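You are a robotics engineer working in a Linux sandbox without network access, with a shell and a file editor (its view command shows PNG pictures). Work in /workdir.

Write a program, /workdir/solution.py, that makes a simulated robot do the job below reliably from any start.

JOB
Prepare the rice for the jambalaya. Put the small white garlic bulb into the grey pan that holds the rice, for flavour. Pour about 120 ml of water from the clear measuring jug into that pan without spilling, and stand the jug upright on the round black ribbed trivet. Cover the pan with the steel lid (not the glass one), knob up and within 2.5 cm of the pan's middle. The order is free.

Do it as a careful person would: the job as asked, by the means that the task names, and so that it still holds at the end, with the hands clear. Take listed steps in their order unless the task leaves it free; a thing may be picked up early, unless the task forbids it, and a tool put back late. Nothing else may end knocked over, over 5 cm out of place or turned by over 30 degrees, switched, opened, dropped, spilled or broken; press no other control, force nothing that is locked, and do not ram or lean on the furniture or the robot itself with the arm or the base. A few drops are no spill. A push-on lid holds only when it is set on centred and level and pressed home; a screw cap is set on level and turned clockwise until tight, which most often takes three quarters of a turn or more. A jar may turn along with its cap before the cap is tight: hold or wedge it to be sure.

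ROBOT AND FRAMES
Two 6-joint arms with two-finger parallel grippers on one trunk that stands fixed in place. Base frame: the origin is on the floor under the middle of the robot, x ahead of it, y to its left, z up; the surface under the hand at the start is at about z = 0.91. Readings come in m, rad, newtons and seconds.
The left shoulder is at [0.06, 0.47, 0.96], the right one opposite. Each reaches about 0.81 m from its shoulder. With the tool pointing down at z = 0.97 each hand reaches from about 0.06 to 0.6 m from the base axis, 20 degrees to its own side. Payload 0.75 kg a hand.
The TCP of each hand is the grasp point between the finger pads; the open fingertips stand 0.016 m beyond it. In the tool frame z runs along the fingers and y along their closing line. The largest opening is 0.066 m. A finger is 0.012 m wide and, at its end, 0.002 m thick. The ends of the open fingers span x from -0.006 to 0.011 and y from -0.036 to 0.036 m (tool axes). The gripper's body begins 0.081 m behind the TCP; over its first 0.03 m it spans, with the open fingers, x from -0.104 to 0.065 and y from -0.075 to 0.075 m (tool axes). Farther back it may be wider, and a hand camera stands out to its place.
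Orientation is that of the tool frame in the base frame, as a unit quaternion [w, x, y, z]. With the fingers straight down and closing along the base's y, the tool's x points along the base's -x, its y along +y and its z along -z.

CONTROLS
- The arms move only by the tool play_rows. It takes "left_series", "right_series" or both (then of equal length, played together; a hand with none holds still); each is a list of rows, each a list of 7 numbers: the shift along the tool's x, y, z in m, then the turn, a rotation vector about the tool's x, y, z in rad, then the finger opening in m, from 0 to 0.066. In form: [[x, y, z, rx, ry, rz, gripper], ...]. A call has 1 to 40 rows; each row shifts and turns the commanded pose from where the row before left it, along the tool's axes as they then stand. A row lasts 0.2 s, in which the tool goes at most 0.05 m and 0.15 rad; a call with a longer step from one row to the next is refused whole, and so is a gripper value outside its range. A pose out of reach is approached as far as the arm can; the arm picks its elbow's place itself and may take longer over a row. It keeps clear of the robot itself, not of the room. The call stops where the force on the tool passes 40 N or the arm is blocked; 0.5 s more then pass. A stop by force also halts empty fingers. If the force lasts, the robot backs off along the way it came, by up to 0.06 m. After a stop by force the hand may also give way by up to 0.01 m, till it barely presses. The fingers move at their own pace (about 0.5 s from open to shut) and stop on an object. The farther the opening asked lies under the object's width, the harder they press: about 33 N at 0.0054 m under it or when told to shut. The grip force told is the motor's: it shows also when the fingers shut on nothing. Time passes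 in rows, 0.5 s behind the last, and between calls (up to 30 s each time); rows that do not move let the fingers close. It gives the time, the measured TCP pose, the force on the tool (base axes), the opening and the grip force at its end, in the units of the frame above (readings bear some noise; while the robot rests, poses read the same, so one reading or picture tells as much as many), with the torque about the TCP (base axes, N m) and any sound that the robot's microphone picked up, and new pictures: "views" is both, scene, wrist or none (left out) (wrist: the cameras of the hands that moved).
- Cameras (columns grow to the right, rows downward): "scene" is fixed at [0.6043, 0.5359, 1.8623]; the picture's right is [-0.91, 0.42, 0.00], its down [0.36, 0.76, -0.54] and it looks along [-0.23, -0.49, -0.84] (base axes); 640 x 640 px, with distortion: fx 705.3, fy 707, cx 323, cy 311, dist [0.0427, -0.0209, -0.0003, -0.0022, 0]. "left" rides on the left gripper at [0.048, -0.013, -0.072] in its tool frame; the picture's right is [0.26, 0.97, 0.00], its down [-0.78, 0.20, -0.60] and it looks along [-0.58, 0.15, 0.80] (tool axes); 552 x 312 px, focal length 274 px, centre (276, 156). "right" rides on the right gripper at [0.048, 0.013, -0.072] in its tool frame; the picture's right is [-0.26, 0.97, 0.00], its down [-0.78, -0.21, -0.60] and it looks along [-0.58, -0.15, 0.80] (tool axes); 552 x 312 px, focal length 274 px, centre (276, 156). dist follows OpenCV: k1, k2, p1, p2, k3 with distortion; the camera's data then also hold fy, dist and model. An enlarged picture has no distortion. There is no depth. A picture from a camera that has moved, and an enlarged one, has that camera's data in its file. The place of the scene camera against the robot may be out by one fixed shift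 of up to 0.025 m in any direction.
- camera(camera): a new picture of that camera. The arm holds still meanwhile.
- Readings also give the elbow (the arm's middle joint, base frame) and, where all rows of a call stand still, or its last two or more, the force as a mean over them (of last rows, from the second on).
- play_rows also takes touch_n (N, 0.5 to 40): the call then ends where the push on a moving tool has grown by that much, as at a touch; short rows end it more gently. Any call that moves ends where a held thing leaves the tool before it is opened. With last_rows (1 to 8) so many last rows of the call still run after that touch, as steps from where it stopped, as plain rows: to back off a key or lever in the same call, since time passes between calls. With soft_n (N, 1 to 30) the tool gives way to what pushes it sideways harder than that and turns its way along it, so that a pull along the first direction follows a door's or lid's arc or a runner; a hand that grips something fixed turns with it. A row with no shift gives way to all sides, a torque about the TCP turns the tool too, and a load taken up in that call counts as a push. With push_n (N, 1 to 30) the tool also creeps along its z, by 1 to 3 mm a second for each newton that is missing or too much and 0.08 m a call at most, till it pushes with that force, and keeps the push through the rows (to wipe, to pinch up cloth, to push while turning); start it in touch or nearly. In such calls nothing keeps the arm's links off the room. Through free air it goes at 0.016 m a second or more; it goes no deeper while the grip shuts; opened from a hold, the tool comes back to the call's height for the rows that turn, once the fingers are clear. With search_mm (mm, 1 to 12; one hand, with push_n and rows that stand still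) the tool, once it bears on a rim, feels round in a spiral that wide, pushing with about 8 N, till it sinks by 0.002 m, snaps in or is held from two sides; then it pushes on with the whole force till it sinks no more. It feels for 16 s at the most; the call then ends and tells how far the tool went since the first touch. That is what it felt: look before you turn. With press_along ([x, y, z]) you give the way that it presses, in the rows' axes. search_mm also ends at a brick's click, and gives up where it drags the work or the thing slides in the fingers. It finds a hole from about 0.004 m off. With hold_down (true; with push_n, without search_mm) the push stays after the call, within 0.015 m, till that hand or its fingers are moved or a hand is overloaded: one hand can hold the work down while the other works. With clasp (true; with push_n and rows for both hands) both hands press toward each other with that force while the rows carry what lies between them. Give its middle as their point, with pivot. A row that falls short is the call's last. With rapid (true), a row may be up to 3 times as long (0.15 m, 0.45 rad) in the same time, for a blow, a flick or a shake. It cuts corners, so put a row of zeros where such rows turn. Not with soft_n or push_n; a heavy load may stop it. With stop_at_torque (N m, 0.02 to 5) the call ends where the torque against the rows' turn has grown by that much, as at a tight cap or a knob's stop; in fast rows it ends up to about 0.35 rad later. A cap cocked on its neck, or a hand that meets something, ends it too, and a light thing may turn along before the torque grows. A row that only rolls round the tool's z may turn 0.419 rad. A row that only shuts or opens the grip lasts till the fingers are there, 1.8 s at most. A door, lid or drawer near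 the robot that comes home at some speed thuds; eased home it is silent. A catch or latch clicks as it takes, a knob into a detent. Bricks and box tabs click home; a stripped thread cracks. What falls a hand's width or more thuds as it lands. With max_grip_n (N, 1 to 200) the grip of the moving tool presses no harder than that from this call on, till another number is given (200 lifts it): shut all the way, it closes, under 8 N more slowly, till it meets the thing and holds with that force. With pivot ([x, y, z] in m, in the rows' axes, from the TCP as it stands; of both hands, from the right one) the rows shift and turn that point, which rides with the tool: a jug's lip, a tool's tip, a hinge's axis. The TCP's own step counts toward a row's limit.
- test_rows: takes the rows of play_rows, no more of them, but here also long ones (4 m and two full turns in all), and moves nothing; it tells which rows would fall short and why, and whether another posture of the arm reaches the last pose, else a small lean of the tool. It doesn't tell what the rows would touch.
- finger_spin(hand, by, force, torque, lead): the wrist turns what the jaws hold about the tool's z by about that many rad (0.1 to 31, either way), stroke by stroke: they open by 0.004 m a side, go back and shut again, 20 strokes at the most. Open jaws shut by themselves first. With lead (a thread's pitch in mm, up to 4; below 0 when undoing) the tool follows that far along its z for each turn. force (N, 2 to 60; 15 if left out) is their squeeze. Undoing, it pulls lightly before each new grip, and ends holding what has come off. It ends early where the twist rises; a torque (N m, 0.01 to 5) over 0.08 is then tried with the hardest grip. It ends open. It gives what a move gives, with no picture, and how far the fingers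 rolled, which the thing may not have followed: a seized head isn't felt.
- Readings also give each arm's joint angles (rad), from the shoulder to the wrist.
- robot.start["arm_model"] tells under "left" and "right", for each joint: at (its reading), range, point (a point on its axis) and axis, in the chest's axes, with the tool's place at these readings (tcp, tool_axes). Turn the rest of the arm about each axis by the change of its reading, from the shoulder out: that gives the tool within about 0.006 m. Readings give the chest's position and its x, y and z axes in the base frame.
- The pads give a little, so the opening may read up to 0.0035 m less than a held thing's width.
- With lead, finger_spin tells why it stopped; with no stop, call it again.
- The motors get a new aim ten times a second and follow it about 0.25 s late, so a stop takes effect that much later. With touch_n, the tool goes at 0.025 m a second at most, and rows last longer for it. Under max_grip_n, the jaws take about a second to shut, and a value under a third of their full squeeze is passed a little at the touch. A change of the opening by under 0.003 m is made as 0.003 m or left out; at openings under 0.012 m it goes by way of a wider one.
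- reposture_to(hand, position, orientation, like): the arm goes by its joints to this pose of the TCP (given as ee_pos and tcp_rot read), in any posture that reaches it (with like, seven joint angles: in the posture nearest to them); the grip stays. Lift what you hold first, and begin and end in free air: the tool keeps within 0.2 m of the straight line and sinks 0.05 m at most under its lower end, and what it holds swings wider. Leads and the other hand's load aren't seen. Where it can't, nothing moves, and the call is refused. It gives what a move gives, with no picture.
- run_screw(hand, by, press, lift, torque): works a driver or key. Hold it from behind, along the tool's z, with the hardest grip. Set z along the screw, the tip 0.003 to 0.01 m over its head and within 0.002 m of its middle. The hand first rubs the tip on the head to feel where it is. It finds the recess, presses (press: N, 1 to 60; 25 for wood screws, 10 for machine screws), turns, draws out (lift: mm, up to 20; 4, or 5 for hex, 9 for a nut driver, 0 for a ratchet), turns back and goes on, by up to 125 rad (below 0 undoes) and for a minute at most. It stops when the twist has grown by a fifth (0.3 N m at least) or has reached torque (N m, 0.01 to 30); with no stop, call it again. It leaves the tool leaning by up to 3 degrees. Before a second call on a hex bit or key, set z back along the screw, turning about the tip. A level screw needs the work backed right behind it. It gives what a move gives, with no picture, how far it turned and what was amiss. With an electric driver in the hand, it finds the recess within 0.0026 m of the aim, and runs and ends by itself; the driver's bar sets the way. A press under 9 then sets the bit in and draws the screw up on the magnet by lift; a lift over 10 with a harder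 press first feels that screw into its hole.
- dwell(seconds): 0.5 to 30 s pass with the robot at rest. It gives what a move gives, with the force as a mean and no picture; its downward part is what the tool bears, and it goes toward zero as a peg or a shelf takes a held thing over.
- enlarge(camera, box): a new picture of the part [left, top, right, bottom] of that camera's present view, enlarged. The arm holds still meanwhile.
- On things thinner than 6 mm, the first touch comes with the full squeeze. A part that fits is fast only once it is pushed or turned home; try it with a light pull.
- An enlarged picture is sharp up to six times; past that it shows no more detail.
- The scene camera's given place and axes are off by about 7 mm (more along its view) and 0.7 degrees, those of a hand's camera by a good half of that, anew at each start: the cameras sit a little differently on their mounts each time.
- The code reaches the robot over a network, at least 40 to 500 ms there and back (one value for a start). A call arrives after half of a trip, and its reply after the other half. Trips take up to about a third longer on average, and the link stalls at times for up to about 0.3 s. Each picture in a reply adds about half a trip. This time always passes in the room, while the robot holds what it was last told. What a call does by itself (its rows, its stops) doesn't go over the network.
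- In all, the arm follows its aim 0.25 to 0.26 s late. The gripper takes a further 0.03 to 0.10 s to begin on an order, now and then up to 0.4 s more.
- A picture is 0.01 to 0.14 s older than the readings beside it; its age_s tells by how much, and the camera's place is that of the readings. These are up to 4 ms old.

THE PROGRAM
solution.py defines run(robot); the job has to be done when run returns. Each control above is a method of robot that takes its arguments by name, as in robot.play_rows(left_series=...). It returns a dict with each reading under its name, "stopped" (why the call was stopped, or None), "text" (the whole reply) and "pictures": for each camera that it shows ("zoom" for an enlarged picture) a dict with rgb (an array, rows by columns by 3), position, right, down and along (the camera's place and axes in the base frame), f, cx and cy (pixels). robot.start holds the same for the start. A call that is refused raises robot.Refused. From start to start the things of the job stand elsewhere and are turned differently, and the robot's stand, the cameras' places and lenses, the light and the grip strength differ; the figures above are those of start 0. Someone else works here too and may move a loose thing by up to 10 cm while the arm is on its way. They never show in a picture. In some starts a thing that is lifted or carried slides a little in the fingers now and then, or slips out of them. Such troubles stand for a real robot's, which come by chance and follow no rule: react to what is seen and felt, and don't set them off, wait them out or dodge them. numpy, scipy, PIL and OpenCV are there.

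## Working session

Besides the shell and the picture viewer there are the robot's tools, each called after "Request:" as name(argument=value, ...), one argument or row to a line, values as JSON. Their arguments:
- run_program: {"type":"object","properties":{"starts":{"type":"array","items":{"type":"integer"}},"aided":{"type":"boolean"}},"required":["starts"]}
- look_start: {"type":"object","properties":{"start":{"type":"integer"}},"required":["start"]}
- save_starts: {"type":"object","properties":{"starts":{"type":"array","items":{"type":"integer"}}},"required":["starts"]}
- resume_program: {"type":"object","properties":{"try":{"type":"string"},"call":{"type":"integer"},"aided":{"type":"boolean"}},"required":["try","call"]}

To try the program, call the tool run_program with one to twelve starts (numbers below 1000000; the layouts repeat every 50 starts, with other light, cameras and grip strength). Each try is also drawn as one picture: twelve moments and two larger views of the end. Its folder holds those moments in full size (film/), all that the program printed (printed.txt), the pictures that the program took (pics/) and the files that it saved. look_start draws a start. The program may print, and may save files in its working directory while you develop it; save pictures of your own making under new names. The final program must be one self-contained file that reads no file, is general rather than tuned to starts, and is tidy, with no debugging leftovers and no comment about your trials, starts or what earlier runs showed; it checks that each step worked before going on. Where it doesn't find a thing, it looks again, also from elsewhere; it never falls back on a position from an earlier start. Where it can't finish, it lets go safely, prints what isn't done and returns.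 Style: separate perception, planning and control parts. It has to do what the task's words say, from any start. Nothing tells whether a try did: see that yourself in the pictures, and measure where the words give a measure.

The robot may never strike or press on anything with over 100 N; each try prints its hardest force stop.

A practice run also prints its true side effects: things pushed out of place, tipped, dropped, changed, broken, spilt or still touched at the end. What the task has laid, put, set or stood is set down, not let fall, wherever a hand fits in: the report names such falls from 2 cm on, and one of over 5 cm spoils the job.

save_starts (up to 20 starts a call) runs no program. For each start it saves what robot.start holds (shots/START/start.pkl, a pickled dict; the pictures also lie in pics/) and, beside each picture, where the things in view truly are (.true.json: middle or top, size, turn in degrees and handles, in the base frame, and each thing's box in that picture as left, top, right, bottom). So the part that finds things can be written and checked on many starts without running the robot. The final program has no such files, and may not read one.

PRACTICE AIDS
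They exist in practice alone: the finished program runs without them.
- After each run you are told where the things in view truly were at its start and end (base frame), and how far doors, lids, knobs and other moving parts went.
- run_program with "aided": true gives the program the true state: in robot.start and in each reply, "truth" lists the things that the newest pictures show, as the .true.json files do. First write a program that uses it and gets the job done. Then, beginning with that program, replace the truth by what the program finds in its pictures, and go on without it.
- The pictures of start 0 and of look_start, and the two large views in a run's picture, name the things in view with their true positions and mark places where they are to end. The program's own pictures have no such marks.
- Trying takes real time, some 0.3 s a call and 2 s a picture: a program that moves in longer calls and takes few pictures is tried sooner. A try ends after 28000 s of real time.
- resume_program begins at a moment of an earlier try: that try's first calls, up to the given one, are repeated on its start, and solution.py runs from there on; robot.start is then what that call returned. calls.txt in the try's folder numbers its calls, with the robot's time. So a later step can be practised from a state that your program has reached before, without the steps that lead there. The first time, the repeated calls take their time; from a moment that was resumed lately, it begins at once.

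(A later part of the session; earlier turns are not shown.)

```bash
cd /workdir; cat src/p6_arm.py
```

```text
# ======================================================================================
# Control: one arm
# ======================================================================================

ROW_TIME, MOST_ROWS, ROW_SHIFT, ROW_TURN = 0.2, 40, 0.048, 0.145
BRISK, STEADY, GENTLE = (0.16, 0.6), (0.1, 0.45), (0.035, 0.2)  # speeds of shift and of turn
# How far the joints trail their commands, turning backward and forward, and how a full jug adds to it.
FRICTION = np.array([[0.0, -0.036, -0.008, -0.003, -0.011, 0.0], [0.0, 0.0, 0.009, 0.005, 0.002, 0.0]])
JUG_SAG = np.array([0.0, -0.015, -0.007, 0.0, 0.0, 0.0])
NUDGE = np.array([0.002, 0.008, 0.004, 0.003, 0.003, 0.003])  # what a joint that sticks is given more
# With the elbow straighter than this, shoulder and elbow must not work against each other,
# or their friction adds up to what reads as a hard push.
STRETCHED, STRETCHED_WITH_JUG, WELL_BENT = 0.95, 1.3, 1.5


def eased(route, speed):
    """One pose for each row along a route, with a soft start and a soft end."""
    places, axes = in_steps(route, speed[0] * ROW_TIME / 4, speed[1] * ROW_TIME / 4)
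    index, last, poses = 0, len(places) - 1, []
    while index < last:
        index += min(4, len(poses) + 1, max((last - index + 1) // 2, 1))
        poses.append(Pose(places[index], axes[index]))
    return poses


def strokes(side, route, stretched, sway):
    """A route cut into strokes in which shoulder and elbow of a stretched arm take turns.

    The hand rises first and sinks afterwards, so it strays upward only, by a sway of the elbow at most.
    """
    done, ahead = [[route[0]]], list(route[1:])
    while ahead:
        a, b = done[-1][-1], ahead[0]
        begin, end = joints_of(side, [a, b])[:, 1:3]
        rise, sink = np.maximum([begin - end, end - begin], 0) @ [2, 1]
        tight = min(begin[1], end[1]) < stretched
        if tight and (min(rise, sink) > sway or a.gap_to(b)[0] > 0.06):
            ahead.insert(0, a.towards(b, 0.5))
        elif tight and min(rise, sink) > 0.004:
            top = with_arm_at(side, a.towards(b, rise / (rise + sink)), *np.minimum(begin, end))
            done[-1].append(top)
            done += [[top, b], [ahead.pop(0)]]
        else:
            done[-1].append(ahead.pop(0))
    return [stroke for stroke in done if len(stroke) > 1]


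class Leads:
    """How far each joint's command has to be ahead of it; every move teaches this anew."""

    def __init__(self):
        self.edges, self.stretched = FRICTION.copy(), STRETCHED

    def bear_jug(self):
        self.edges, self.stretched = self.edges + JUG_SAG, max(self.stretched, STRETCHED_WITH_JUG)

    @staticmethod
    def weights(joints):
        """The shoulder's friction grows with the reach that it bears."""
        return np.array([1, max(wrist_reach(joints[1], joints[2])[0], 0.25) / 0.45, 1, 1, 1, 1])

    def along(self, path, lead):
        """Commands for a path of joint angles, which begins with this lead, and the way each joint turns last.

        Shoulder and elbow of a stretched arm lean the same way, and change sides together in a short halt.
        """
        turning, leaning, slack, commands = np.zeros(6), np.zeros(6), path[0], []
        for before, joints in zip(path, path[1:]):
            beyond = joints - slack - np.clip(joints - slack, -0.0015, 0.0015)
            leaned, slack = leaning, slack + beyond
            turning, leaning = (np.where(beyond == 0, last, np.sign(beyond)) for last in (turning, leaning))
            tight = joints[2] < self.stretched and beyond[1:3].any()
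            if tight:
                leaning[1:3] = np.sign(beyond[1:3] @ [2, 1])
            share = 0.5 + leaning * np.where(leaning == turning, 0.5, 0.37)
            wanted = (self.edges[0] + share * (self.edges[1] - self.edges[0])) * self.weights(joints)
            change = (wanted - lead) * np.abs(leaning)
            if tight and (leaning != leaned)[1:3].any() and np.abs(change[1:3]).max() > 0.01:
                commands += [before + lead + change / 2, before + lead + change]
                lead = lead + change
            else:
                lead = lead + np.clip(change, -0.03, 0.03)
            commands.append(joints + lead)
        return np.array(commands), turning

    def learn(self, path, turning, reached):
        """With the wrist nearly straight, roll and spin do the same, and only their sum tells anything."""
        error = wrapped(path[-1] - reached)
        doubtful = error[3] / (1 + (np.sin(reached[4]) / 0.3) ** 2)
        error = wrapped(error + doubtful * np.array([0, 0, 0, -1, 0, np.cos(reached[4])]))
        stuck = (np.abs(reached - path[0]) < 0.002) & (error * turning > 0.003)
        change = (0.8 * error + stuck * turning * NUDGE) / self.weights(reached)
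        self.edges = np.clip(self.edges + change * [turning < 0, turning > 0], FRICTION - 0.045, FRICTION + 0.03)


class Arm:
    """Moves one hand by poses in the world.

    The motors' reading is off from the true pose by an offset and a twist, which sightings
    correct. The reading in turn trails the command, which the leads make up for.
    """

    def __init__(self, robot, side):
        self.robot, self.side = robot, side
        self.read(robot.start)
        self.command, self.opening, self.leads = self.reading, FULLY_OPEN, Leads()
        self.offset, self.twist = np.zeros(3), np.eye(3)
        self.load, self.grip_width, self.offset_when_empty = None, 0.0, self.offset
        picture = robot.start["pictures"][side]
        self.reported_mount = self.reading.inverse() @ View.reported_camera(picture)
        self.mount = camera_mount(picture, self.reading, self.width)

    def read(self, reply):
        w, x, y, z = reply[f"{self.side}_tcp_rot"]
        self.reading = Pose(np.array(reply[f"{self.side}_ee_pos"]), Rotation.from_quat([x, y, z, w]).as_matrix())
        self.width = reply[f"{self.side}_gripper_width"]
        self.elbow = np.array(reply[f"{self.side}_elbow"])

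    @property
    def tool(self):
        return Pose(self.reading.at + self.offset, self.reading.axes @ self.twist)

    @property
    def held(self):
        return self.tool @ self.load.in_tool

    def correct_to(self, tool):
        self.offset, self.twist = tool.at - self.reading.at, self.reading.axes.T @ tool.axes

    @property
    def joints(self):
        return joints_of(self.side, [self.reading])[0]

    def blocks(self):
        """Corners of the convex parts of arm and hand; the last four are the fingers'."""
        cube = 0.03 * np.array([[x, y, z] for x in (-1, 1) for y in (-1, 1) for z in (-1, 1)])
        joints = [self.tool.advanced(-HAND_LENGTH).at, self.elbow + self.offset, shoulder_of(self.side) + self.offset]
        return ([np.concatenate([a + cube, b + cube]) for a, b in zip(joints, joints[1:])]
                + [self.tool(block.reshape(-1, 3)) for block in hand_blocks(self.width)])

    def view(self):
        """A new picture from the hand's camera, without the fingers and what they hold."""
        picture = self.robot.camera(camera=self.side)["pictures"][self.side]
        self.reading = View.reported_camera(picture) @ self.reported_mount.inverse()
        view = View(picture, self.tool @ self.mount)
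        for side in (1, -1):
            view.hide(self.tool(np.concatenate([finger_corners(self.width, side, z) for z in (0.016, -0.045, -0.07)])))
        if self.load:
            view.hide(self.held(self.load.shape.hull))
        return view

    def rows_for(self, commands):
        rows = []
        for before, after in zip([self.command] + commands, commands):
            distance, angle = before.gap_to(after)
            count = int(max(distance / ROW_SHIFT, angle / ROW_TURN)) + 1
            for part in range(count):
                begin, end = (before.towards(after, share / count) for share in (part, part + 1))
                step = begin.inverse() @ end
                rows.append(([*step.at.tolist(), *rotvec_of(step.axes).tolist(), self.opening], end))
        return rows

    def play(self, commands):
        """Send rows through these commanded poses; gives the reason if they were cut short."""
        rows = self.rows_for(commands)
        for first in range(0, len(rows), MOST_ROWS):
            series, ends = zip(*rows[first:first + MOST_ROWS])
            reply = self.robot.play_rows(**{f"{self.side}_series": list(series)})
            self.read(reply)
            short = re.search(r"out of reach.*?row (\d+)", reply["text"])
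            reset = reply["stopped"] or "is now the measured" in reply["text"]
            self.command = self.reading if reset else ends[int(short[1]) - 1 if short else -1]
            hitch = reply["stopped"] or ((short or reset) and "out of reach")
            if self.load and self.width < min(0.4 * self.grip_width, self.load.grip.thinnest):
                raise Setback(f"the {self.forget_load().shape.name} slipped out of the fingers")
            if hitch:
                return hitch
        return None

    def follow(self, readings, learn):
        commanded, present, *ahead = joints_of(self.side, [self.command, self.reading] + readings)
        path = [present, *np.clip(ahead, JOINT_LOW + 0.04, JOINT_HIGH - 0.04)]
        commands, turning = self.leads.along(path, commanded - present)
        hitch = self.play(tool_poses(self.side, commands))
        if learn and not hitch:
            self.leads.learn(path, turning, self.joints)
        return hitch

    def hold_with(self, leads):
        """Stay in place, with leads that set no joint going."""
        self.play(tool_poses(self.side, [self.joints + leads * Leads.weights(self.joints)]) * 2)

    def move(self, route, speed, rest=1, learn=True):
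        """Go along a route. A stop that the friction of a stretched arm may have set off is no reason to give up."""
        route = [Pose(pose.at - self.offset, pose.axes @ self.twist.T) for pose in route]
        for _ in range(4):
            route = [self.reading] + route
            parts = strokes(self.side, route, self.leads.stretched, 0.9 * speed[0])
            readings = [pose for stroke in parts for pose in eased(stroke, speed)]
            hitch = self.follow(readings + readings[-1:] * max(rest, 3 - len(readings)), learn)
            if not hitch:
                return
            if self.joints[2] > WELL_BENT:
                break
            self.leads.stretched = max(self.leads.stretched, self.joints[2] + 0.15)
            self.hold_with(self.leads.edges.mean(axis=0))
            poses = eased(route, speed)
            gaps = [distance + 0.1 * angle for distance, angle in map(self.reading.gap_to, poses)]
            route = poses[int(np.argmin(gaps)) + 2:-1:3] + poses[-1:]
        raise Setback(f"the {self.side} arm did not get through: {hitch}")

    def settle(self, goal, tolerance):
        for _ in range(3):
            distance, angle = self.tool.gap_to(goal)
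            if distance < tolerance and angle < 10 * tolerance:
                return
            self.move([goal], GENTLE)

    def go(self, route, speed, tolerance):
        self.move(route, speed)
        self.settle(route[-1], tolerance)
        distance, angle = self.tool.gap_to(route[-1])
        if distance > 0.02 + tolerance or angle > rad(9):
            raise Setback(f"the {self.side} hand did not get where it was sent")

    def lower(self, goal):
        """Let the load down till something bears it, which shows as the hand stays behind; then rest it there."""
        self.move([goal.shifted(UP * 0.018)], (0.045, 0.25), learn=False)
        free = self.tool.at[2] - goal.at[2] - 0.018
        for depth in np.arange(0.004, 0.04, 0.007):
            self.move([goal.shifted(-UP * depth)], (0.02, 0.2), learn=False)
            if level_distance(self.tool.at, goal.at) > 0.025 or self.tool.gap_to(goal)[1] > rad(9):
                raise Setback(f"the {self.side} hand strayed on its way down")
            if self.tool.at[2] - goal.at[2] + depth - free > 0.005:
                self.hold_with(0.4 * FRICTION.sum(axis=0))
                return
        raise Setback(f"nothing bears the {self.load.shape.name}")

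    def set_fingers(self, opening):
        self.opening = opening
        self.play([self.command])

    def grip(self, load):
        self.set_fingers(0.0)
        if self.width < load.grip.thinnest:
            raise Setback(f"the fingers missed the {load.shape.name}")
        self.load, self.grip_width, self.offset_when_empty = load, self.width, self.offset

    def forget_load(self):
        load, self.load, self.offset, self.leads = self.load, None, self.offset_when_empty, Leads()
        self.opening = load.opening
        return load

    def release(self):
        self.forget_load()
        self.play([self.command])
        self.play([self.command] * 2)
```

```bash
cd /workdir; cat src/p7_job.py
```

```text
# ======================================================================================
# The job
# ======================================================================================

ATTEMPTS = 5
CLOSE_ENOUGH, TOO_LITTLE = 9, 22  # by how much the water may fall short while pouring, and at the end
GRASP_PLANS = {GARLIC: Planner.garlic_grasp, LID: Planner.lid_grasp, JUG: Planner.jug_grasp}


class Job:
    def __init__(self, robot):
        self.robot, self.world = robot, World()
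        self.left, self.right = self.arms = Arm(robot, "left"), Arm(robot, "right")
        self.scene = SceneCamera(robot, self.world, self.arms)
        self.world_shift = np.zeros(3)  # of the world against the robot's own frame
        self.twist_over_pan = np.eye(3)
        self.taken_from, self.waiting_pose, self.dosing = {}, {}, None

    def planner(self, arm):
        return Planner(arm.side, arm.offset, arm.twist, self.world, self.scene.eye)

    @staticmethod
    def route_of(plan, purpose):
        if plan.cost == np.inf:
            raise Setback(f"there is no clear way to {purpose}")
        return plan.route[1:]

    # ---- getting about

    def travel(self, arm, goal):
        arm.move(self.planner(arm).travel(arm.tool, goal).route[1:], BRISK)

    def carry(self, arm, goal):
        plan = self.planner(arm).carry(arm.tool, goal, arm.load)
        arm.go(self.route_of(plan, f"carry the {arm.load.shape.name}"), STEADY, 0.006)

    def stand_by(self, arm):
        """Take an empty hand to the side, and a full one back over the place of its load."""
        goal = self.waiting_pose[arm.side] if arm.load else parking_pose(arm.side)
        if arm.tool.gap_to(goal)[0] > 0.07:
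            (self.carry if arm.load else self.travel)(arm, goal)

    def look_down_at(self, arm, point):
        self.travel(arm, self.planner(arm).viewpoint(point, arm.mount))

    # ---- looking

    def search_with_hands(self, shape):
        for x, y in [(0.42, 0.15), (0.42, -0.2), (0.42, 0.38), (0.42, -0.4), (0.62, 0.2), (0.62, -0.25)]:
            arm = self.left if y > 0 else self.right
            if arm.load:
                continue
            self.look_down_at(arm, np.array([x, y, COUNTER]))
            view = arm.view()
            self.stand_by(arm)
            found = self.world.candidates(view, JUG_BODY if shape is JUG else shape, 0.025, 0.04)
            sighting = found[0] if found and found[0].merit > 0.62 else None
            if sighting and shape is JUG:
                sighting = with_heading(view, sighting.pose)
            if sighting:
                self.world.poses[shape] = Pose(sighting.pose.at * [1, 1, 0] + UP * COUNTER, yawed(sighting.pose.yaw))
                self.scene.confirm(shape, self.world[shape])
                return True
        return False

    def find(self, shape):
        """Bring a thing's place up to date: by a close look, a wide one, or from the hands."""
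        if shape in self.world.poses and self.scene.confirm(shape, self.world[shape], 0.4):
            return
        for arm in self.arms:
            self.stand_by(arm)
        if not (self.scene.find(shape) or self.search_with_hands(shape)):
            raise Setback(f"the {shape.name} is nowhere to be seen")

    def still_there(self, shape):
        if self.scene.drift(shape) > 0.008:
            raise Setback(f"the {shape.name} is not where it was")

    def calibrate(self, arm, angle):
        """See all standing things from the hand, and take any difference for an error of the arm."""
        sighting = register(arm.view(), self.world.poses, arm.tool.at, angle)
        if sighting and level_distance(sighting.pose(arm.tool.at), arm.tool.at) < 0.035:
            arm.correct_to(sighting.pose.inverse() @ arm.tool)

    def home_in(self, arm, shape, across, tilt=0.002):
        """See one thing from the hand, and take the difference for an error of the arm."""
        known, view = self.world[shape], arm.view()
        self.world.hide_others(view, shape, known)
        sighting = locate(view, shape, known, across, min(across, 0.025), tilt, least=0.35)
        if sighting:
            arm.correct_to(known @ sighting.pose.inverse() @ arm.tool)
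        else:
            self.still_there(shape)

    def measure_load(self, arm):
        """Correct the arm and the hold by how the scene camera sees the held thing; gives the pose seen."""
        load = arm.load
        _, sighting = self.scene.sight_held(load.shape, arm.held)
        if sighting:
            drop = (arm.tool.at - sighting.pose(load.held_at))[2]
            load.held_at = load.held_at + UP * max(drop - 0.01, 0.0)
            arm.correct_to(Pose(sighting.pose(load.held_at), arm.tool.axes))
            load.axes = arm.tool.axes.T @ sighting.pose.axes
        return sighting and sighting.pose

    # ---- picking up

    def aim(self, arm, shape, across):
        """Correct the arm near a thing. The clear jug shows too little of itself there to the hand's camera."""
        if shape is JUG:
            self.still_there(shape)
            arm.correct_to(self.scene.sight_tool(arm) or arm.tool)
        else:
            self.home_in(arm, shape, across)

    def approach(self, arm, shape):
        """Look at a thing from above, choose a grasp and go to its start; gives the grip and the way in."""
        self.find(shape)
        arm.offset, arm.opening = self.world_shift, FULLY_OPEN
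        arm.twist = self.twist_over_pan if arm is self.left else np.eye(3)
        self.look_down_at(arm, self.world[shape](UP * shape.height / 2))
        if shape is GARLIC:
            self.home_in(arm, shape, 0.045)
        else:
            self.calibrate(arm, rad(8))
        plan = GRASP_PLANS[shape](self.planner(arm), arm.tool)
        *way, standoff, near, grasp = self.route_of(plan, f"the {shape.name}")
        arm.go([*way, standoff], BRISK, 0.005)
        if shape is LID:
            self.calibrate(arm, rad(4))
        self.aim(arm, shape, 0.022)
        return plan.grip, standoff, near, grasp

    def close_in(self, arm, grip, near, grasp):
        shape = grip.shape
        arm.opening = min(grip.opening + 0.012, FULLY_OPEN)
        arm.go([near], STEADY, 0.003)
        self.aim(arm, shape, 0.014)
        arm.settle(near, 0.005)
        arm.go([near.towards(grasp, 0.42)], GENTLE, 0.003)
        arm.opening = grip.opening
        arm.go([grasp], GENTLE, 0.003)
        if shape is JUG:
            self.still_there(shape)
        else:
            self.home_in(arm, shape, 0.01)
            arm.settle(grasp, 0.004)
        arm.grip(Load.taken(grip, self.world[shape], arm.tool))

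    def try_hold(self, arm):
        """Lift the load a little and see that it holds. The grip on the knob narrows when that slides."""
        shape = arm.load.shape
        _, free, self.waiting_pose[arm.side] = self.planner(arm).lift(arm.tool, arm.load)
        if shape is JUG:
            arm.leads.bear_jug()
        arm.move([free.towards(self.waiting_pose[arm.side], 0.2)], GENTLE)
        if shape is LID and arm.grip_width - arm.width > 0.0015:
            raise Setback(f"the {shape.name} slides in the fingers")
        seen = shape is JUG and self.measure_load(arm)
        if seen and seen.at[2] < COUNTER + 0.01:
            raise Setback(f"the {arm.forget_load().shape.name} did not come up with the hand")

    def pick(self, arm, shape):
        grip, standoff, near, grasp = self.approach(arm, shape)
        try:
            self.close_in(arm, grip, near, grasp)
            self.try_hold(arm)
        except Setback:
            if arm.load:
                arm.lower(grasp)
                arm.release()
            arm.set_fingers(grip.opening)
            arm.move([near, standoff], STEADY)
            raise
        self.taken_from[shape] = self.world.poses.pop(shape).at

    def take_jug(self):
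        """Take the jug by its handle. If the planner has it taken by the rim, that is to turn it first."""
        arm = self.right
        for _ in range(3):
            if not arm.load:
                self.pick(arm, JUG)
            if arm.load.grip is BY_HANDLE:
                return
            planner = self.planner(arm)
            route = self.route_of(planner.restand(arm.tool, arm.load, planner.handy_stands(self.taken_from[JUG])),
                                  "turn the jug")
            self.put_down(arm, route, (route[-1] @ arm.load.in_tool).at - UP * HOVER)
        raise Setback("the jug's handle is out of reach")

    # ---- setting down

    def hold_at(self, arm, pose_for):
        """Bring the held thing, as the scene camera sees it, to the pose that goes with its present heading."""
        for _ in range(3):
            self.measure_load(arm)
            goal = pose_for(arm.held.yaw)
            distance, angle = arm.held.gap_to(goal)
            if distance > 0.004 or angle > rad(1.5):
                arm.go([arm.load.tool_for(goal)], GENTLE, 0.003)
            if distance < 0.015 and angle < rad(4):
                break
        return goal

    def set_down(self, arm, seat, support=None):
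        plan = self.planner(arm).set_down(arm.tool, arm.load, seat)
        self.put_down(arm, self.route_of(plan, f"the place for the {arm.load.shape.name}"), seat, support)

    def put_down(self, arm, route, seat, support=None):
        """Follow a route that ends over a seat, lower the load onto it and take the hand away."""
        shape = arm.load.shape
        arm.go(route, STEADY, 0.006)
        seated = self.hold_at(arm, lambda heading: Pose(seat + UP * HOVER, yawed(heading))).shifted(-UP * HOVER)
        hover = arm.tool
        try:
            if support:
                self.still_there(support)
            arm.lower(arm.load.tool_for(seated))
            if support:
                self.still_there(support)
        except Setback:
            arm.move([hover], GENTLE)
            raise
        arm.release()
        self.world.poses[shape] = seated
        arm.move([arm.tool.advanced(-0.06)], (0.05, 0.2))
        self.stand_by(arm)

    def check_seated(self, shape, seat, tolerance):
        pose = self.scene.confirm(shape, self.world[shape], 0.4)
        if not pose:
            raise Setback(f"the {shape.name} is not where it was set down")
        if level_distance(self.world[shape].at, seat) > tolerance or pose.tilt > rad(8):
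            raise Setback(f"the {shape.name} does not sit well")

    # ---- pouring

    def water_in_hand(self):
        """The water in the held jug. While that is hard to make out, the jug is shown in other places."""
        arm, readings = self.right, []
        for place in (None, self.planner(arm).raised(arm.tool, 0.035), self.waiting_pose[arm.side]):
            if place:
                self.carry(arm, place)
            view, sighting = self.scene.sight_held(JUG, arm.held)
            if sighting:
                readings.append((sighting.snugness, water_in(view, sighting.pose)))
                if sighting.snugness > CLEARLY_SEEN:
                    break
        if not readings:
            raise Setback("the jug in the hand cannot be made out")
        return max(readings)[1]

    def tip(self, heading, tilt):
        """Tip the jug over the pan, hold it till the stream has died down, and right it. Gives the tilt reached."""
        arm, planner = self.right, self.planner(self.right)
        sweep = planner.tipping(arm.load, heading, tilt)

        def nod(to, speed, rest=1):
            arm.move([planner.nodded(arm.tool, arm.load, heading, to)], (0.05, speed), rest)

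        try:
            arm.go(sweep[1:], (0.07, rad(13)), 0.008)
            self.still_there(PAN)
            nod(tilt - rad(1.5), rad(4))
            nod(tilt, rad(3), rest=12)
            reached = arm.held.tilt
            nod(tilt - LAST_NOD, rad(12))
            return reached
        finally:
            if arm.load:
                way_back = [pose for pose in sweep[:0:-1] if (pose @ arm.load.in_tool).tilt < arm.held.tilt - rad(3)]
                arm.move(way_back + sweep[:1], (0.07, rad(14)), rest=4)

    def pour(self):
        """Pour in rounds; the water's level shows what each has given, and so how far to tip the jug next."""
        arm = self.right
        self.find(PAN)
        arm.go(self.route_of(self.planner(arm).pour(arm.tool, arm.load), "the side of the pan"), STEADY, 0.006)
        upright = self.hold_at(arm, lambda heading: pouring_pose(self.world[PAN], heading, 0.0))
        for _ in range(6):
            volume = self.water_in_hand()
            self.dosing = self.dosing or Dosing(volume)
            self.dosing.note(volume)
            if self.dosing.missing < CLOSE_ENOUGH:
                return
            if arm.held.gap_to(upright)[0] > 0.025:
                self.carry(arm, arm.load.tool_for(upright))
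            tilt, self.dosing.last_tilt = self.dosing.next_tilt(), None
            self.dosing.last_tilt = self.tip(upright.yaw, tilt)
        raise Trouble("too little water came out of the jug")

    # ---- the steps

    def survey(self):
        """Find everything, then learn from a look into the pan how the world lies against the robot."""
        for arm in self.arms:
            self.stand_by(arm)
        for shape in (PAN, LID, TRIVET, JUG, GARLIC):
            self.find(shape)
        self.world.note_jars(self.scene.view_of(self.scene.picture), 0.027)
        self.world.note_jars(self.right.view(), 0.04)
        self.look_down_at(self.left, self.world[PAN](UP * PAN_HEIGHT / 2))
        self.home_in(self.left, PAN, 0.075, 0.07)
        self.calibrate(self.left, rad(6))
        self.still_there(PAN)
        self.world_shift, self.twist_over_pan = self.left.offset, self.left.twist

    def garlic_in_pan(self):
        """Look into the pan; the part of its floor that the rim hides counts if the counter is bare."""
        self.look_down_at(self.left, self.world[PAN](UP * PAN_HEIGHT / 2))
        self.calibrate(self.left, rad(6))
        inside = garlic_shows_in(self.left.view(), self.world[PAN])
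        self.stand_by(self.left)
        self.find(PAN)
        return inside or not self.scene.find(GARLIC)

    def add_garlic(self):
        arm = self.left
        if not arm.load:
            if GARLIC in self.taken_from and GARLIC not in self.world.poses and self.garlic_in_pan():
                return
            self.pick(arm, GARLIC)
        self.find(PAN)
        arm.offset, arm.twist = self.world_shift, self.twist_over_pan
        *way, entry, _ = self.route_of(self.planner(arm).into_pan(arm.tool, arm.load), "the pan")
        arm.go([*way, self.planner(arm).peek_at_pan(entry, arm.mount)], (0.12, 0.6), 0.012)
        self.calibrate(arm, rad(6))
        *way, entry, bottom = self.route_of(self.planner(arm).into_pan(arm.tool, arm.load), "the pan")
        arm.go([*way, entry], STEADY, 0.005)
        self.still_there(PAN)
        try:
            arm.go([entry.towards(bottom, 0.3)], STEADY, 0.004)
            self.still_there(PAN)
            arm.lower(bottom)
            self.still_there(PAN)
            arm.release()
        finally:
            arm.move([entry.shifted(UP * 0.015)], (0.05, 0.3))
        if not self.garlic_in_pan():
            raise Setback("the garlic is not in the pan")

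    def add_water(self):
        """Pour, stand the jug on the trivet, and read its scale once more as it stands."""
        self.take_jug()
        if not self.dosing or self.dosing.missing >= CLOSE_ENOUGH:
            self.pour()
        self.find(TRIVET)
        self.set_down(self.right, self.world.jug_seat, TRIVET)
        self.world.water = self.dosing.volume
        self.check_seated(JUG, self.world.jug_seat, 0.035)
        print(f"Water poured into the pan: {self.dosing.at_first - self.world.water:.0f} ml")
        if self.world.water - self.dosing.volume + self.dosing.missing > TOO_LITTLE:
            self.dosing.volume, self.dosing.last_tilt, self.dosing.tilt_error = self.world.water, None, None
            raise Setback("too little water is in the pan")

    def cover_pan(self):
        if not self.left.load:
            self.pick(self.left, LID)
        self.find(PAN)
        self.set_down(self.left, self.world.lid_seat, PAN)
        self.check_seated(LID, self.world.lid_seat, 0.015)

    def attempt(self, step):
        for _ in range(ATTEMPTS - 1):
            try:
                return step()
            except Setback as setback:
                print(f"Trying again, because {setback}.")
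        return step()

    def wind_up(self):
        """Put back whatever is still held, and take the hands away."""
        for arm in self.arms:
            try:
                if arm.load:
                    self.set_down(arm, self.taken_from[arm.load.shape])
                self.stand_by(arm)
            except (Trouble, self.robot.Refused) as trouble:
                print(f"The {arm.side} arm stays where it is, because {trouble}.")


def run(robot):
    job = Job(robot)
    steps = [("find the things", job.survey), ("put the garlic into the pan", job.add_garlic),
             ("pour the water and stand the jug on the trivet", job.add_water), ("cover the pan", job.cover_pan)]
    for number, (_, step) in enumerate(steps):
        try:
            job.attempt(step)
        except (Trouble, robot.Refused) as trouble:
            print(f"Stopping, because {trouble}. Not done: " + ", ".join(name for name, _ in steps[number:]) + ".")
            job.wind_up()
            return
    print("Done.")
```

```bash
cd /workdir; cat src/p5_plan.py
```

```text
# ======================================================================================
# Planning: kinematics, clearance and the choice of poses
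# ======================================================================================

UPPER_ARM, FOREARM, HAND_LENGTH, ELBOW_BEND = 0.3059, 0.3, 0.1997, 0.1965
JOINT_LOW = np.array([-2.96, -1.815, 0.035, -2.96, -1.83, -2.96])
JOINT_HIGH = np.array([2.96, 1.22, 3.1, 2.96, 2.199, 2.96])
FULL_REACH = 0.601  # from shoulder to wrist
EASY_REACH = {"left": 0.582, "right": 0.545}  # the right arm has the jug to bear
TRAVEL_HEIGHT = COUNTER + 0.22  # of an empty hand
CARRY_HEIGHT = COUNTER + PAN_HEIGHT + 0.04  # of the underside of a carried thing
FULLY_OPEN = 0.066
WRIST_GIVE = rad(35)  # under the jug, for each metre of lever
HOVER = 0.04  # the height from which a thing is lowered
PAD = np.array([0.003, 0.0, 0.0])  # the middle between the finger pads, in the tool frame
AWKWARD = 3.0  # a plan that costs more is worth a detour
WATER_WANTED, TRIAL_POUR = 120, 65
LAST_NOD = rad(9)  # the end of the jug's tilt, in which the water runs
SIDE_SIGN = {"left": 1, "right": -1}


def shoulder_of(side):
    return np.array([0.06, 0.47 * SIDE_SIGN[side], 0.96])


def tool_axes(heading, lean):
    """Fingers that close level, swung from straight down toward a heading."""
    return yawed(heading) @ np.diag([-1.0, 1.0, -1.0]) @ turn([0, -lean, 0])


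def gripping(point, heading, lean, beyond=0.0, roll=0.0):
    """The tool pose that has its pads on a point, or some way beyond it."""
    axes = tool_axes(heading, lean) @ yawed(roll)
    return Pose(point - axes @ PAD, axes).advanced(beyond)


def parking_pose(side):
    return Pose(np.array([0.23, 0.58 * SIDE_SIGN[side], COUNTER + 0.27]), tool_axes(0.0, 0.0))


def joint_angles(side, places, axes):
    """Joint angles for many tool poses, with the wrist bent forward, and the wrist's place from the shoulder."""
    wrist = places - axes[:, :, 2] * HAND_LENGTH - shoulder_of(side)
    span = np.clip(np.linalg.norm(wrist, axis=1), 0.05, UPPER_ARM + FOREARM - 1e-6)
    swing = np.arctan2(wrist[:, 1], wrist[:, 0])
    lift = (np.arctan2(np.hypot(wrist[:, 0], wrist[:, 1]), wrist[:, 2]) - ELBOW_BEND
            - np.arccos((UPPER_ARM ** 2 + span ** 2 - FOREARM ** 2) / (2 * UPPER_ARM * span)))
    elbow = np.pi + ELBOW_BEND - np.arccos((UPPER_ARM ** 2 + FOREARM ** 2 - span ** 2) / (2 * UPPER_ARM * FOREARM))
    rest = Rotation.from_euler("ZY", np.column_stack([swing, lift + elbow])).inv().as_matrix() @ axes
    roll, spin = np.arctan2(rest[:, 1, 2], rest[:, 0, 2]), np.arctan2(rest[:, 2, 1], -rest[:, 2, 0])
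    pitch, mirror = np.arccos(np.clip(rest[:, 2, 2], -1, 1)), -SIDE_SIGN[side]
    return np.column_stack([mirror * swing, lift, elbow, mirror * roll, pitch, mirror * spin]), wrist


def joints_of(side, poses):
    return joint_angles(side, np.array([pose.at for pose in poses]), np.array([pose.axes for pose in poses]))[0]


def wrist_reach(lift, elbow):
    """How far the wrist lies out from the shoulder and above it."""
    upper, fore = lift + ELBOW_BEND, lift + elbow
    return UPPER_ARM * np.sin(upper) + FOREARM * np.sin(fore), UPPER_ARM * np.cos(upper) + FOREARM * np.cos(fore)


def with_arm_at(side, pose, lift, elbow):
    """A tool pose shifted so that shoulder and elbow stand at these angles."""
    out, up = wrist_reach(lift, elbow)
    swing = bearing(pose.advanced(-HAND_LENGTH).at - shoulder_of(side))
    return Pose(shoulder_of(side) + out * level_direction(swing) + up * UP, pose.axes).advanced(HAND_LENGTH)


def tool_poses(side, joints):
    """The tool poses for many sets of joint angles, with the elbow kept from straightening out."""
    mirror = -SIDE_SIGN[side]
    swing, lift, elbow, roll, pitch, spin = np.multiply(joints, [mirror, 1, 1, mirror, 1, mirror]).T
    excess = np.maximum(ELBOW_BEND + 0.1 - elbow, 0)
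    lift, elbow = lift - excess / 2, elbow + excess
    out, up = wrist_reach(lift, elbow)
    axes = (Rotation.from_euler("ZY", np.column_stack([swing, lift + elbow]))
            * Rotation.from_euler("ZYZ", np.column_stack([roll, pitch, spin]))).as_matrix()
    wrist = np.column_stack([out * np.cos(swing), out * np.sin(swing), up]) + shoulder_of(side)
    return [Pose(at, each).advanced(HAND_LENGTH) for at, each in zip(wrist, axes)]


def in_steps(route, distance, angle):
    """Places and axes along a route of poses, no farther apart than a distance and an angle."""
    places, axes = [route[0].at[None]], [route[0].axes[None]]
    for a, b in zip(route, route[1:]):
        swing = rotvec_of(b.axes @ a.axes.T)
        count = int(max(np.linalg.norm(b.at - a.at) / distance, np.linalg.norm(swing) / angle)) + 1
        shares = np.arange(1, count + 1)[:, None] / count
        places.append(a.at + shares * (b.at - a.at))
        axes.append(Rotation.from_rotvec(shares * swing).as_matrix() @ a.axes)
    return np.concatenate(places), np.concatenate(axes)


def penalty(value, fine, fatal):
    """Nothing while a value is fine, up to 1 as it nears the fatal one, and infinite beyond."""
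    share = (value - fine) / (fatal - fine)
    return np.inf if share > 1 else max(share, 0.0) ** 2


@lru_cache(maxsize=None)
def hand_points(opening):
    """Points along all edges of the hand's blocks."""
    edges = []
    for front, back in hand_blocks(opening):
        edges += [*zip(front, back), *zip(front, np.roll(front, 1, axis=0)), *zip(back, np.roll(back, 1, axis=0))]
    return np.concatenate([line(a, b, int(np.linalg.norm(b - a) / 0.012) + 2) for a, b in edges])


def clearance(points, obstacles):
    """The least distance from some points to upright cylinders and tubes on the counter."""
    least = np.inf
    for obstacle in obstacles:
        radial = np.hypot(points[..., 0] - obstacle.x, points[..., 1] - obstacle.y)
        beside = np.maximum(radial - obstacle.radius, obstacle.hollow - radial)
        above = points[..., 2] - COUNTER - obstacle.top
        gaps = np.hypot(np.maximum(beside, 0), np.maximum(above, 0)) + np.minimum(np.maximum(beside, above), 0)
        least = min(least, gaps.min())
    return least


@dataclass(frozen=True)
class Grip:
    """A way to hold a thing."""
    shape: Shape
    opening: float  # of the fingers when they are clear of it
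    thinnest: float  # the least width of a hold; the jug's wall is too thin to be felt


AROUND_GARLIC, BY_KNOB = Grip(GARLIC, FULLY_OPEN, 0.03), Grip(LID, FULLY_OPEN, 0.015)
BY_HANDLE, BY_RIM = Grip(JUG, 0.031, 0.003), Grip(JUG, 0.036, -np.inf)


@dataclass
class Load:
    """A thing in the fingers."""
    grip: Grip
    held_at: np.ndarray  # the TCP in the thing's frame
    axes: np.ndarray  # the thing's axes in the tool frame

    @classmethod
    def taken(cls, grip, thing, tool):
        """The jug turns in the grip till its handle lies flat on the pads, and its weight bends the wrist."""
        if grip is BY_HANDLE:
            thing = thing.turned(yawed(wrapped(2 * (bearing(tool.axes[:, 1]) - thing.yaw)) / 2), tool.at)
        if grip.shape is JUG:
            thing = thing.turned(turn(WRIST_GIVE * np.cross(UP, thing.at - tool.advanced(-0.1).at)), tool.at)
        return cls(grip, thing.inverse()(tool.at), tool.axes.T @ thing.axes)

    @property
    def shape(self):
        return self.grip.shape

    @property
    def opening(self):
        return self.grip.opening

    @property
    def in_tool(self):
        return Pose(-self.axes @ self.held_at, self.axes)

    def tool_for(self, thing):
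        return thing @ self.in_tool.inverse()


@dataclass
class Plan:
    cost: float
    route: list  # tool poses; the last is the goal
    grip: Grip = None  # that is to be taken at the goal


def cheapest(plans):
    return min(plans, key=lambda plan: plan.cost)


def pouring_pose(pan, heading, tilt):
    """The jug, tilted about its lip, which comes in over the pan as the jug's belly lifts."""
    degrees = np.degrees(tilt)
    back = np.interp(degrees, [0, 25, 45], [0.125, 0.08, 0.025])
    height = np.interp(degrees, [0, 25, 42, 60], [0.135, 0.125, 0.092, 0.065])
    axes = yawed(heading) @ turn([0, -tilt, 0])
    return Pose(pan.at + back * level_direction(heading) + UP * (PAN_HEIGHT + height) - axes @ JUG_LIP, axes)


def water_kept(tilt):
    """How much water the jug can hold at a tilt."""
    heights = np.linspace(JUG_FLOOR, JUG_HEIGHT, 200)
    radii = 0.0474 + 0.07 * heights
    chord = np.clip((-0.064 + (JUG_HEIGHT - heights) / np.tan(tilt)) / radii, -1, 1)
    areas = radii ** 2 * (np.arcsin(chord) + chord * np.sqrt(1 - chord ** 2) + np.pi / 2)
    return 1e6 * areas.mean() * (JUG_HEIGHT - JUG_FLOOR)


@lru_cache(maxsize=None)
def tilt_keeping(volume):
    tilts = rad(np.arange(85.0, 15.0, -0.5))
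    return np.interp(volume, [water_kept(tilt) for tilt in tilts], tilts)


class Dosing:
    """Chooses the tilt for each round of pouring from what the rounds before it have given."""

    def __init__(self, volume):
        self.at_first = self.volume = volume
        self.last_tilt, self.tilt_error = None, None

    @property
    def poured(self):
        return self.at_first - self.volume

    @property
    def missing(self):
        return WATER_WANTED - self.poured

    def note(self, volume):
        if self.last_tilt and self.volume - volume > 12:
            self.tilt_error = tilt_keeping(volume) - self.last_tilt
        elif self.last_tilt and self.tilt_error is not None:
            self.tilt_error = min(self.tilt_error, tilt_keeping(volume) - self.last_tilt)
        self.volume = volume

    def next_tilt(self):
        if self.tilt_error is not None:
            return tilt_keeping(self.volume - self.missing) - self.tilt_error
        if self.last_tilt:
            return self.last_tilt + rad(2.5)
        return tilt_keeping(self.volume - min(self.missing, TRIAL_POUR)) - rad(1)


class Planner:
    """Chooses routes for one arm among the things as they now stand."""

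    def __init__(self, side, offset, twist, world, eye):
        self.side, self.offset, self.twist, self.world, self.eye = side, offset, twist, world, eye
        self.shoulder, self.easy_reach = shoulder_of(side) + offset, EASY_REACH[side]

    def strain(self, places, axes):
        joints, wrist = joint_angles(self.side, places - self.offset, axes @ self.twist.T)
        jumps = np.abs(np.diff(joints, axis=0, prepend=joints[:1]))
        span = np.linalg.norm(wrist, axis=1).max()
        stretch = penalty(span, self.easy_reach, FULL_REACH) * 100 * (FULL_REACH - self.easy_reach)
        return (stretch + 0.3 * penalty(span, 0.5, FULL_REACH)
                + penalty(np.hypot(wrist[:, 0], wrist[:, 1]).min(), 0.18, 0.11)
                + penalty(np.minimum(joints - JOINT_LOW, JOINT_HIGH - joints).min(), 0.3, 0.05)
                + 2 * penalty(joints[:, 4].min(), 0.5, 0.15) + penalty(jumps.max(), 0.5, 1.0) + 0.015 * jumps.sum())

    def cost(self, route, opening, load=None, besides=None, room=0.035):
        """How awkward a route is for the arm, and how close it takes hand and load to other things."""
        places, axes = in_steps(route, 0.025, 0.12)
        cost = self.strain(places, axes)
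        if cost == np.inf:
            return cost
        points = hand_points(opening)
        if load:
            points = np.concatenate([points, load.in_tool(load.shape.hull)])
        points = (points @ axes.transpose(0, 2, 1) + places[:, None]).astype(np.float32)
        obstacles = self.world.obstacles(besides=load.shape if load else besides)
        lowest = points[:, :len(hand_points(opening)), 2].min() - COUNTER
        return cost + 2 * penalty(clearance(points, obstacles), room, 0.002) + penalty(lowest, 0.008, 0.0)

    def heading_to(self, place):
        return bearing(place - self.shoulder)

    def wrist_of(self, pose):
        return pose(-HAND_LENGTH * self.twist[2])

    def overreach(self, pose):
        """How much too far out the wrist lies for an easy reach."""
        wrist = self.wrist_of(pose) - self.shoulder
        return max(np.hypot(wrist[0], wrist[1]) - np.sqrt(max(self.easy_reach ** 2 - wrist[2] ** 2, 0.04)), 0.0)

    def raised(self, pose, rise):
        """A pose lifted, and drawn toward the shoulder as far as an easy reach needs."""
        pose = pose.shifted(UP * max(rise, 0.0))
        return pose.shifted(-self.overreach(pose) * level_direction(self.heading_to(self.wrist_of(pose))))

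    def between(self, a, b):
        """Poses on the way from one to another that keep within an easy reach."""
        return [self.raised(a.towards(b, share), 0.0) for share in (0.25, 0.5, 0.75)]

    def leaning_for_reach(self, point, heading, roll, stretch):
        """The most upright tool pose at a point that the arm reaches with at most this much overreach."""
        poses = (gripping(point, heading, lean, roll=roll) for lean in rad(np.arange(0, 80, 1.5)))
        return next((pose for pose in poses if self.overreach(pose) <= stretch), gripping(point, heading, rad(80)))

    def viewpoint(self, point, mount):
        """A pose from which the hand's camera looks down at a point."""
        axes = tool_axes(self.heading_to(point), rad(6))
        pose = Pose(point - axes @ (mount.at + 0.29 * mount.axes[:, 2]), axes)
        return self.raised(pose, TRAVEL_HEIGHT - pose.at[2])

    def travel(self, start, goal):
        """A route for the empty hand, over everything; it may turn the hand first or last."""
        up, over = (self.raised(pose, TRAVEL_HEIGHT - pose.at[2]) for pose in (start, goal))
        halfway = (up.at + over.at) / 2
        vias = [self.between(up, over)] + [[self.raised(Pose(halfway, tool_axes(self.heading_to(halfway) + rad(swing), rad(35))), 0)]
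                       for swing in (-60, 0, 60)]
        routes = [[start, up, *via, over, goal] for via in vias]
        return cheapest(Plan(self.cost(route[1:], FULLY_OPEN, room=0.02), route) for route in routes)

    def lift(self, tool, load):
        rise = CARRY_HEIGHT - (tool @ load.in_tool)(load.shape.hull)[:, 2].min()
        return [tool, tool.shifted(UP * np.clip(rise, 0, 0.015)), self.raised(tool, rise)]

    def carry(self, start, goal, load):
        """A route with a load, which first goes up over the other things.

        A hand that is nearly level may dip on the way, so that the wrist never straightens out.
        """
        *rising, up = self.lift(start, load)
        over = self.lift(goal, load)[-1]
        vias = self.between(up, over)
        routes = [[up, *vias, over, goal], [up, goal]]
        if load.grip is BY_HANDLE:
            dip = Pose(np.zeros(3), turn([0, rad(16), 0]))
            routes.append([up, *(self.raised(via @ dip, 0.01) for via in vias), over, goal])
        return cheapest(Plan(self.cost(route, load.opening, load), rising + route) for route in routes)

    def grasp_cost(self, grip, thing, approach):
        """The cost of the way in and of the lift, with the load that it gives."""
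        load = Load.taken(grip, thing, approach[-1])
        cost = self.cost(approach, grip.opening, besides=grip.shape)
        return cost + self.cost(self.lift(approach[-1], load), grip.opening, load), load

    def best_grasp(self, start, grip, approaches, afterwards):
        """Of several (cost, approach) pairs, the one that best suits the way there and what follows."""
        rated = []
        for bias, approach in approaches:
            cost, load = self.grasp_cost(grip, self.world[grip.shape], approach)
            rated.append((bias + cost, approach, load))
        best = Plan(np.inf, [])
        for cost, approach, load in sorted(rated, key=lambda each: each[0]):
            if cost >= best.cost:
                break
            way = self.travel(start, approach[0])
            if cost + way.cost < best.cost:
                later = afterwards(self.lift(approach[-1], load)[-1], load)
                best = cheapest([best, Plan(cost + way.cost + later, way.route[:-1] + approach, grip)])
        return best

    def approaches_from_above(self, point, leans, beyond):
        for lean in rad(leans):
            for swing in rad([0, -20, 20, -40, 40, -65, 65]):
                grasp = gripping(point, self.heading_to(point) + swing, lean, beyond(lean))
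                yield 0.3 * lean + 0.1 * abs(swing), [grasp.advanced(-0.11), grasp.advanced(-0.04), grasp]

    @staticmethod
    def approaches_to_handle(jug, swings=(6, 11, 16), leans=(57, 63, 69, 76, 83)):
        """The fingers swoop in from the side, to close on the flat faces of the handle."""
        point = jug(handle_middle(0.096))
        for side, swing, lean in product((1, -1), rad(swings), rad(leans)):
            heading = jug.yaw + side * (np.pi / 2 + swing)
            grasp = gripping(point, heading, lean, 0.006)
            yield (abs(lean - rad(67)) + 3 * abs(swing - rad(11)),
                   [gripping(point, heading, lean - rad(28), -0.125), grasp.advanced(-0.045), grasp])

    @staticmethod
    def approaches_to_rim(jug):
        """The fingers come down astride the jug's wall, clear of spout and handle."""
        for angle, side, lean in product(rad([55, 90, 125, -55, -90, -125]), (1, -1), rad([4, 25, 45])):
            outward = level_direction(jug.yaw + angle)
            point = jug.at + 0.058 * outward + UP * (JUG_HEIGHT - 0.018)
            grasp = gripping(point, bearing(outward) + side * np.pi / 2, lean)
            grasp = grasp.turned(turn(0.067 * np.cross(UP, outward)), point)
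            yield lean, [grasp.shifted(UP * 0.075), grasp.shifted(UP * 0.045), grasp]

    def garlic_grasp(self, start):
        waist = self.world[GARLIC](UP * GARLIC_WAIST)
        approaches = self.approaches_from_above(waist, [10, 25, 40, 55], lambda lean: -0.007)
        return self.best_grasp(start, AROUND_GARLIC, approaches, lambda tool, load: 0.0)

    def lid_grasp(self, start):
        """The fingers take the knob as deep as the lid's dome lets them."""
        knob, leans = self.world[LID](UP * KNOB_UNDERSIDE), [15, 25, 35, 43, 50, 56, 62, 68]
        approaches = self.approaches_from_above(knob, leans, lambda lean: 0.007 * np.sin(lean) ** 2)
        return self.best_grasp(start, BY_KNOB, approaches,
                               lambda tool, load: self.set_down(tool, load, self.world.lid_seat).cost)

    def cost_of_watering(self, tool, load):
        pour = self.pour(tool, load)
        return pour.cost + self.set_down(pour.route[-1], load, self.world.jug_seat).cost

    def jug_grasp(self, start):
        """By the handle; or, if that is hard to get at, first by the rim, to stand the jug in a handier way."""
        jug = self.world[JUG]
        plan = self.best_grasp(start, BY_HANDLE, self.approaches_to_handle(jug), self.cost_of_watering)
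        if plan.cost < AWKWARD:
            return plan
        stands = self.handy_stands(jug.at)
        by_rim = self.best_grasp(start, BY_RIM, self.approaches_to_rim(jug),
                                 lambda tool, load: 1.5 + self.restand(tool, load, stands).cost)
        return cheapest([plan, by_rim])

    def handy_stands(self, place):
        """Ways for the jug to stand, no nearer to the counter's edge than a place, and the cost of going on from them."""
        shifts = [np.zeros(3)] + [0.06 * level_direction(angle) for angle in rad([-90, -45, 0, 45, 90])]
        jugs = [Pose(place + shift, yawed(heading)) for shift, heading in product(shifts, rad(np.arange(0, 360, 20)))]
        jugs = [jug for jug in jugs if clearance(jug(JUG.hull), self.world.obstacles(besides=JUG)) > 0.03]
        stands = []
        for lean in (63, 83):
            rated = [(*self.grasp_cost(BY_HANDLE, jug, approach), jug, approach[-1])
                     for jug in jugs for _, approach in self.approaches_to_handle(jug, [11], [lean])]
            rated = [(cost + 3 * level_distance(jug.at, place), load, jug, tool)
                     for cost, load, jug, tool in rated if cost < np.inf]
            stands += [(cost + self.cost_of_watering(self.lift(tool, load)[-1], load), jug)
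                       for cost, load, jug, tool in sorted(rated, key=lambda each: each[0])[:10]]
        return stands

    def restand(self, start, load, stands):
        """The route that turns the jug, just above the counter, to the handiest of some stands."""
        held, plans = start @ load.in_tool, [Plan(np.inf, [start])]
        for cost, stand in stands:
            hover = stand.shifted(UP * HOVER)
            route = [start] + [load.tool_for(held.towards(hover, share)) for share in np.linspace(0.2, 1, 5)]
            plans.append(Plan(cost + self.cost(route, load.opening, load) + self.cost_of_leaving(route[-1], load), route))
        return cheapest(plans)

    def deepest_in_pan(self, spot, heading, roll):
        """The lowest pose over a spot in the pan at which the hand, even if a little off, misses the rim."""
        play = np.array([[-0.004], [0.0], [0.004]]) * level_direction(heading)
        obstacles = self.world.obstacles(besides=GARLIC)
        for height in np.arange(PAN_FLOOR + GARLIC_WAIST + 0.007, PAN_HEIGHT + 0.02, 0.003):
            pose = self.leaning_for_reach(spot + UP * height, heading, roll, 0.016)
            if clearance(pose(hand_points(FULLY_OPEN)) + play[:, None], obstacles) > 0:
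                break
        return pose

    def into_pan(self, start, load):
        """The route over the pan, and down to the lowest place that the hand can take the garlic to.

        Where the hand has to lean far, it goes deeper when it is rolled over by half a turn.
        """
        pan, up, plans = self.world[PAN], self.lift(start, load), []
        for roll, swing in rad([(0, 0), (0, 25), (0, -25), (180, 9), (180, -9), (180, 18), (180, -18)]):
            heading = self.heading_to(pan.at) + swing
            for aside in np.arange(-0.016, 0.025, 0.008):
                spot = pan.at + aside * level_direction(heading)
                bottom = self.deepest_in_pan(spot, heading, roll)
                entry = self.leaning_for_reach(spot + UP * (PAN_HEIGHT + 0.07), heading, roll, 0.005)
                route = [*up, *self.between(up[-1], entry), entry, bottom]
                cost = self.cost(route[2:-1], FULLY_OPEN, load) + 100 * (bottom.at[2] - COUNTER)
                plans.append(Plan(cost + 5 * abs(aside) + 0.25 * start.gap_to(entry)[1], route))
        return cheapest(plans)

    def peek_at_pan(self, entry, mount):
        """A pose near the entry from which the hand's camera sees the rim all round the garlic."""
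        sight = entry.axes @ mount.axes[:, 2]
        return self.raised(Pose(self.world[PAN](UP * PAN_HEIGHT) + sight * 0.06 / min(sight[2], -0.5), entry.axes), 0)

    def hidden_share(self, tool, thing, shape):
        """How much of a held thing the hand hides from the scene camera."""
        rays = thing(shape.hull) - self.eye
        hand = tool(hand_points(BY_HANDLE.opening)) - self.eye
        along = rays @ hand.T / np.linalg.norm(rays, axis=1)[:, None]
        aside = (hand ** 2).sum(axis=1) - along ** 2
        return ((aside < 0.018 ** 2) & (along < np.linalg.norm(rays, axis=1)[:, None])).any(axis=1).mean()

    def nodded(self, tool, load, heading, tilt):
        """The tool pose that gives the jug a tilt while the wrist stays where it is."""
        pose = load.tool_for(pouring_pose(self.world[PAN], heading, tilt))
        return pose.shifted(self.wrist_of(tool) - self.wrist_of(pose))

    def tipping(self, load, heading, tilt):
        """Tool poses from the upright jug to where a last nod of the wrist alone brings it to a tilt."""
        poses = []
        for share in np.linspace(0, 1, 5):
            ahead = load.tool_for(pouring_pose(self.world[PAN], heading, share * tilt - share * LAST_NOD / 3))
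            poses.append(self.nodded(ahead, load, heading, share * (tilt - LAST_NOD)))
        return poses

    def pour(self, start, load):
        """The route to the place beside the pan from which the jug is best tipped."""
        plans, tilt = [], tilt_keeping((self.world.water or 300) - WATER_WANTED) + rad(3)
        for heading in rad(np.arange(0, 360, 12)):
            sweep = self.tipping(load, heading, tilt)
            cost = self.cost(sweep + [self.nodded(sweep[-1], load, heading, tilt)], load.opening, load, room=0.012)
            if cost < np.inf:
                way, jug = self.carry(start, sweep[0], load), sweep[0] @ load.in_tool
                plans.append(Plan(cost + way.cost + self.hidden_share(sweep[0], jug, JUG), way.route))
        return cheapest(plans + [Plan(np.inf, [start])])

    def cost_of_leaving(self, hover, load):
        """The cost of lowering a load from a hovering pose and drawing the hand back."""
        down = hover.shifted(-UP * HOVER)
        return self.cost([hover, down, down.advanced(-0.07)], load.opening, besides=load.shape, room=0.025)

    def set_down(self, start, load, seat):
        """The route to a pose just over a seat, with the thing turned so that the hand can leave."""
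        plans = [Plan(np.inf, [start])]
        for heading in rad(np.arange(0, 360, 12)):
            hover = load.tool_for(Pose(seat + UP * HOVER, yawed(heading)))
            cost = self.cost_of_leaving(hover, load)
            if cost < np.inf:
                way = self.carry(start, hover, load)
                plans.append(Plan(cost + way.cost, way.route))
        return cheapest(plans)
```

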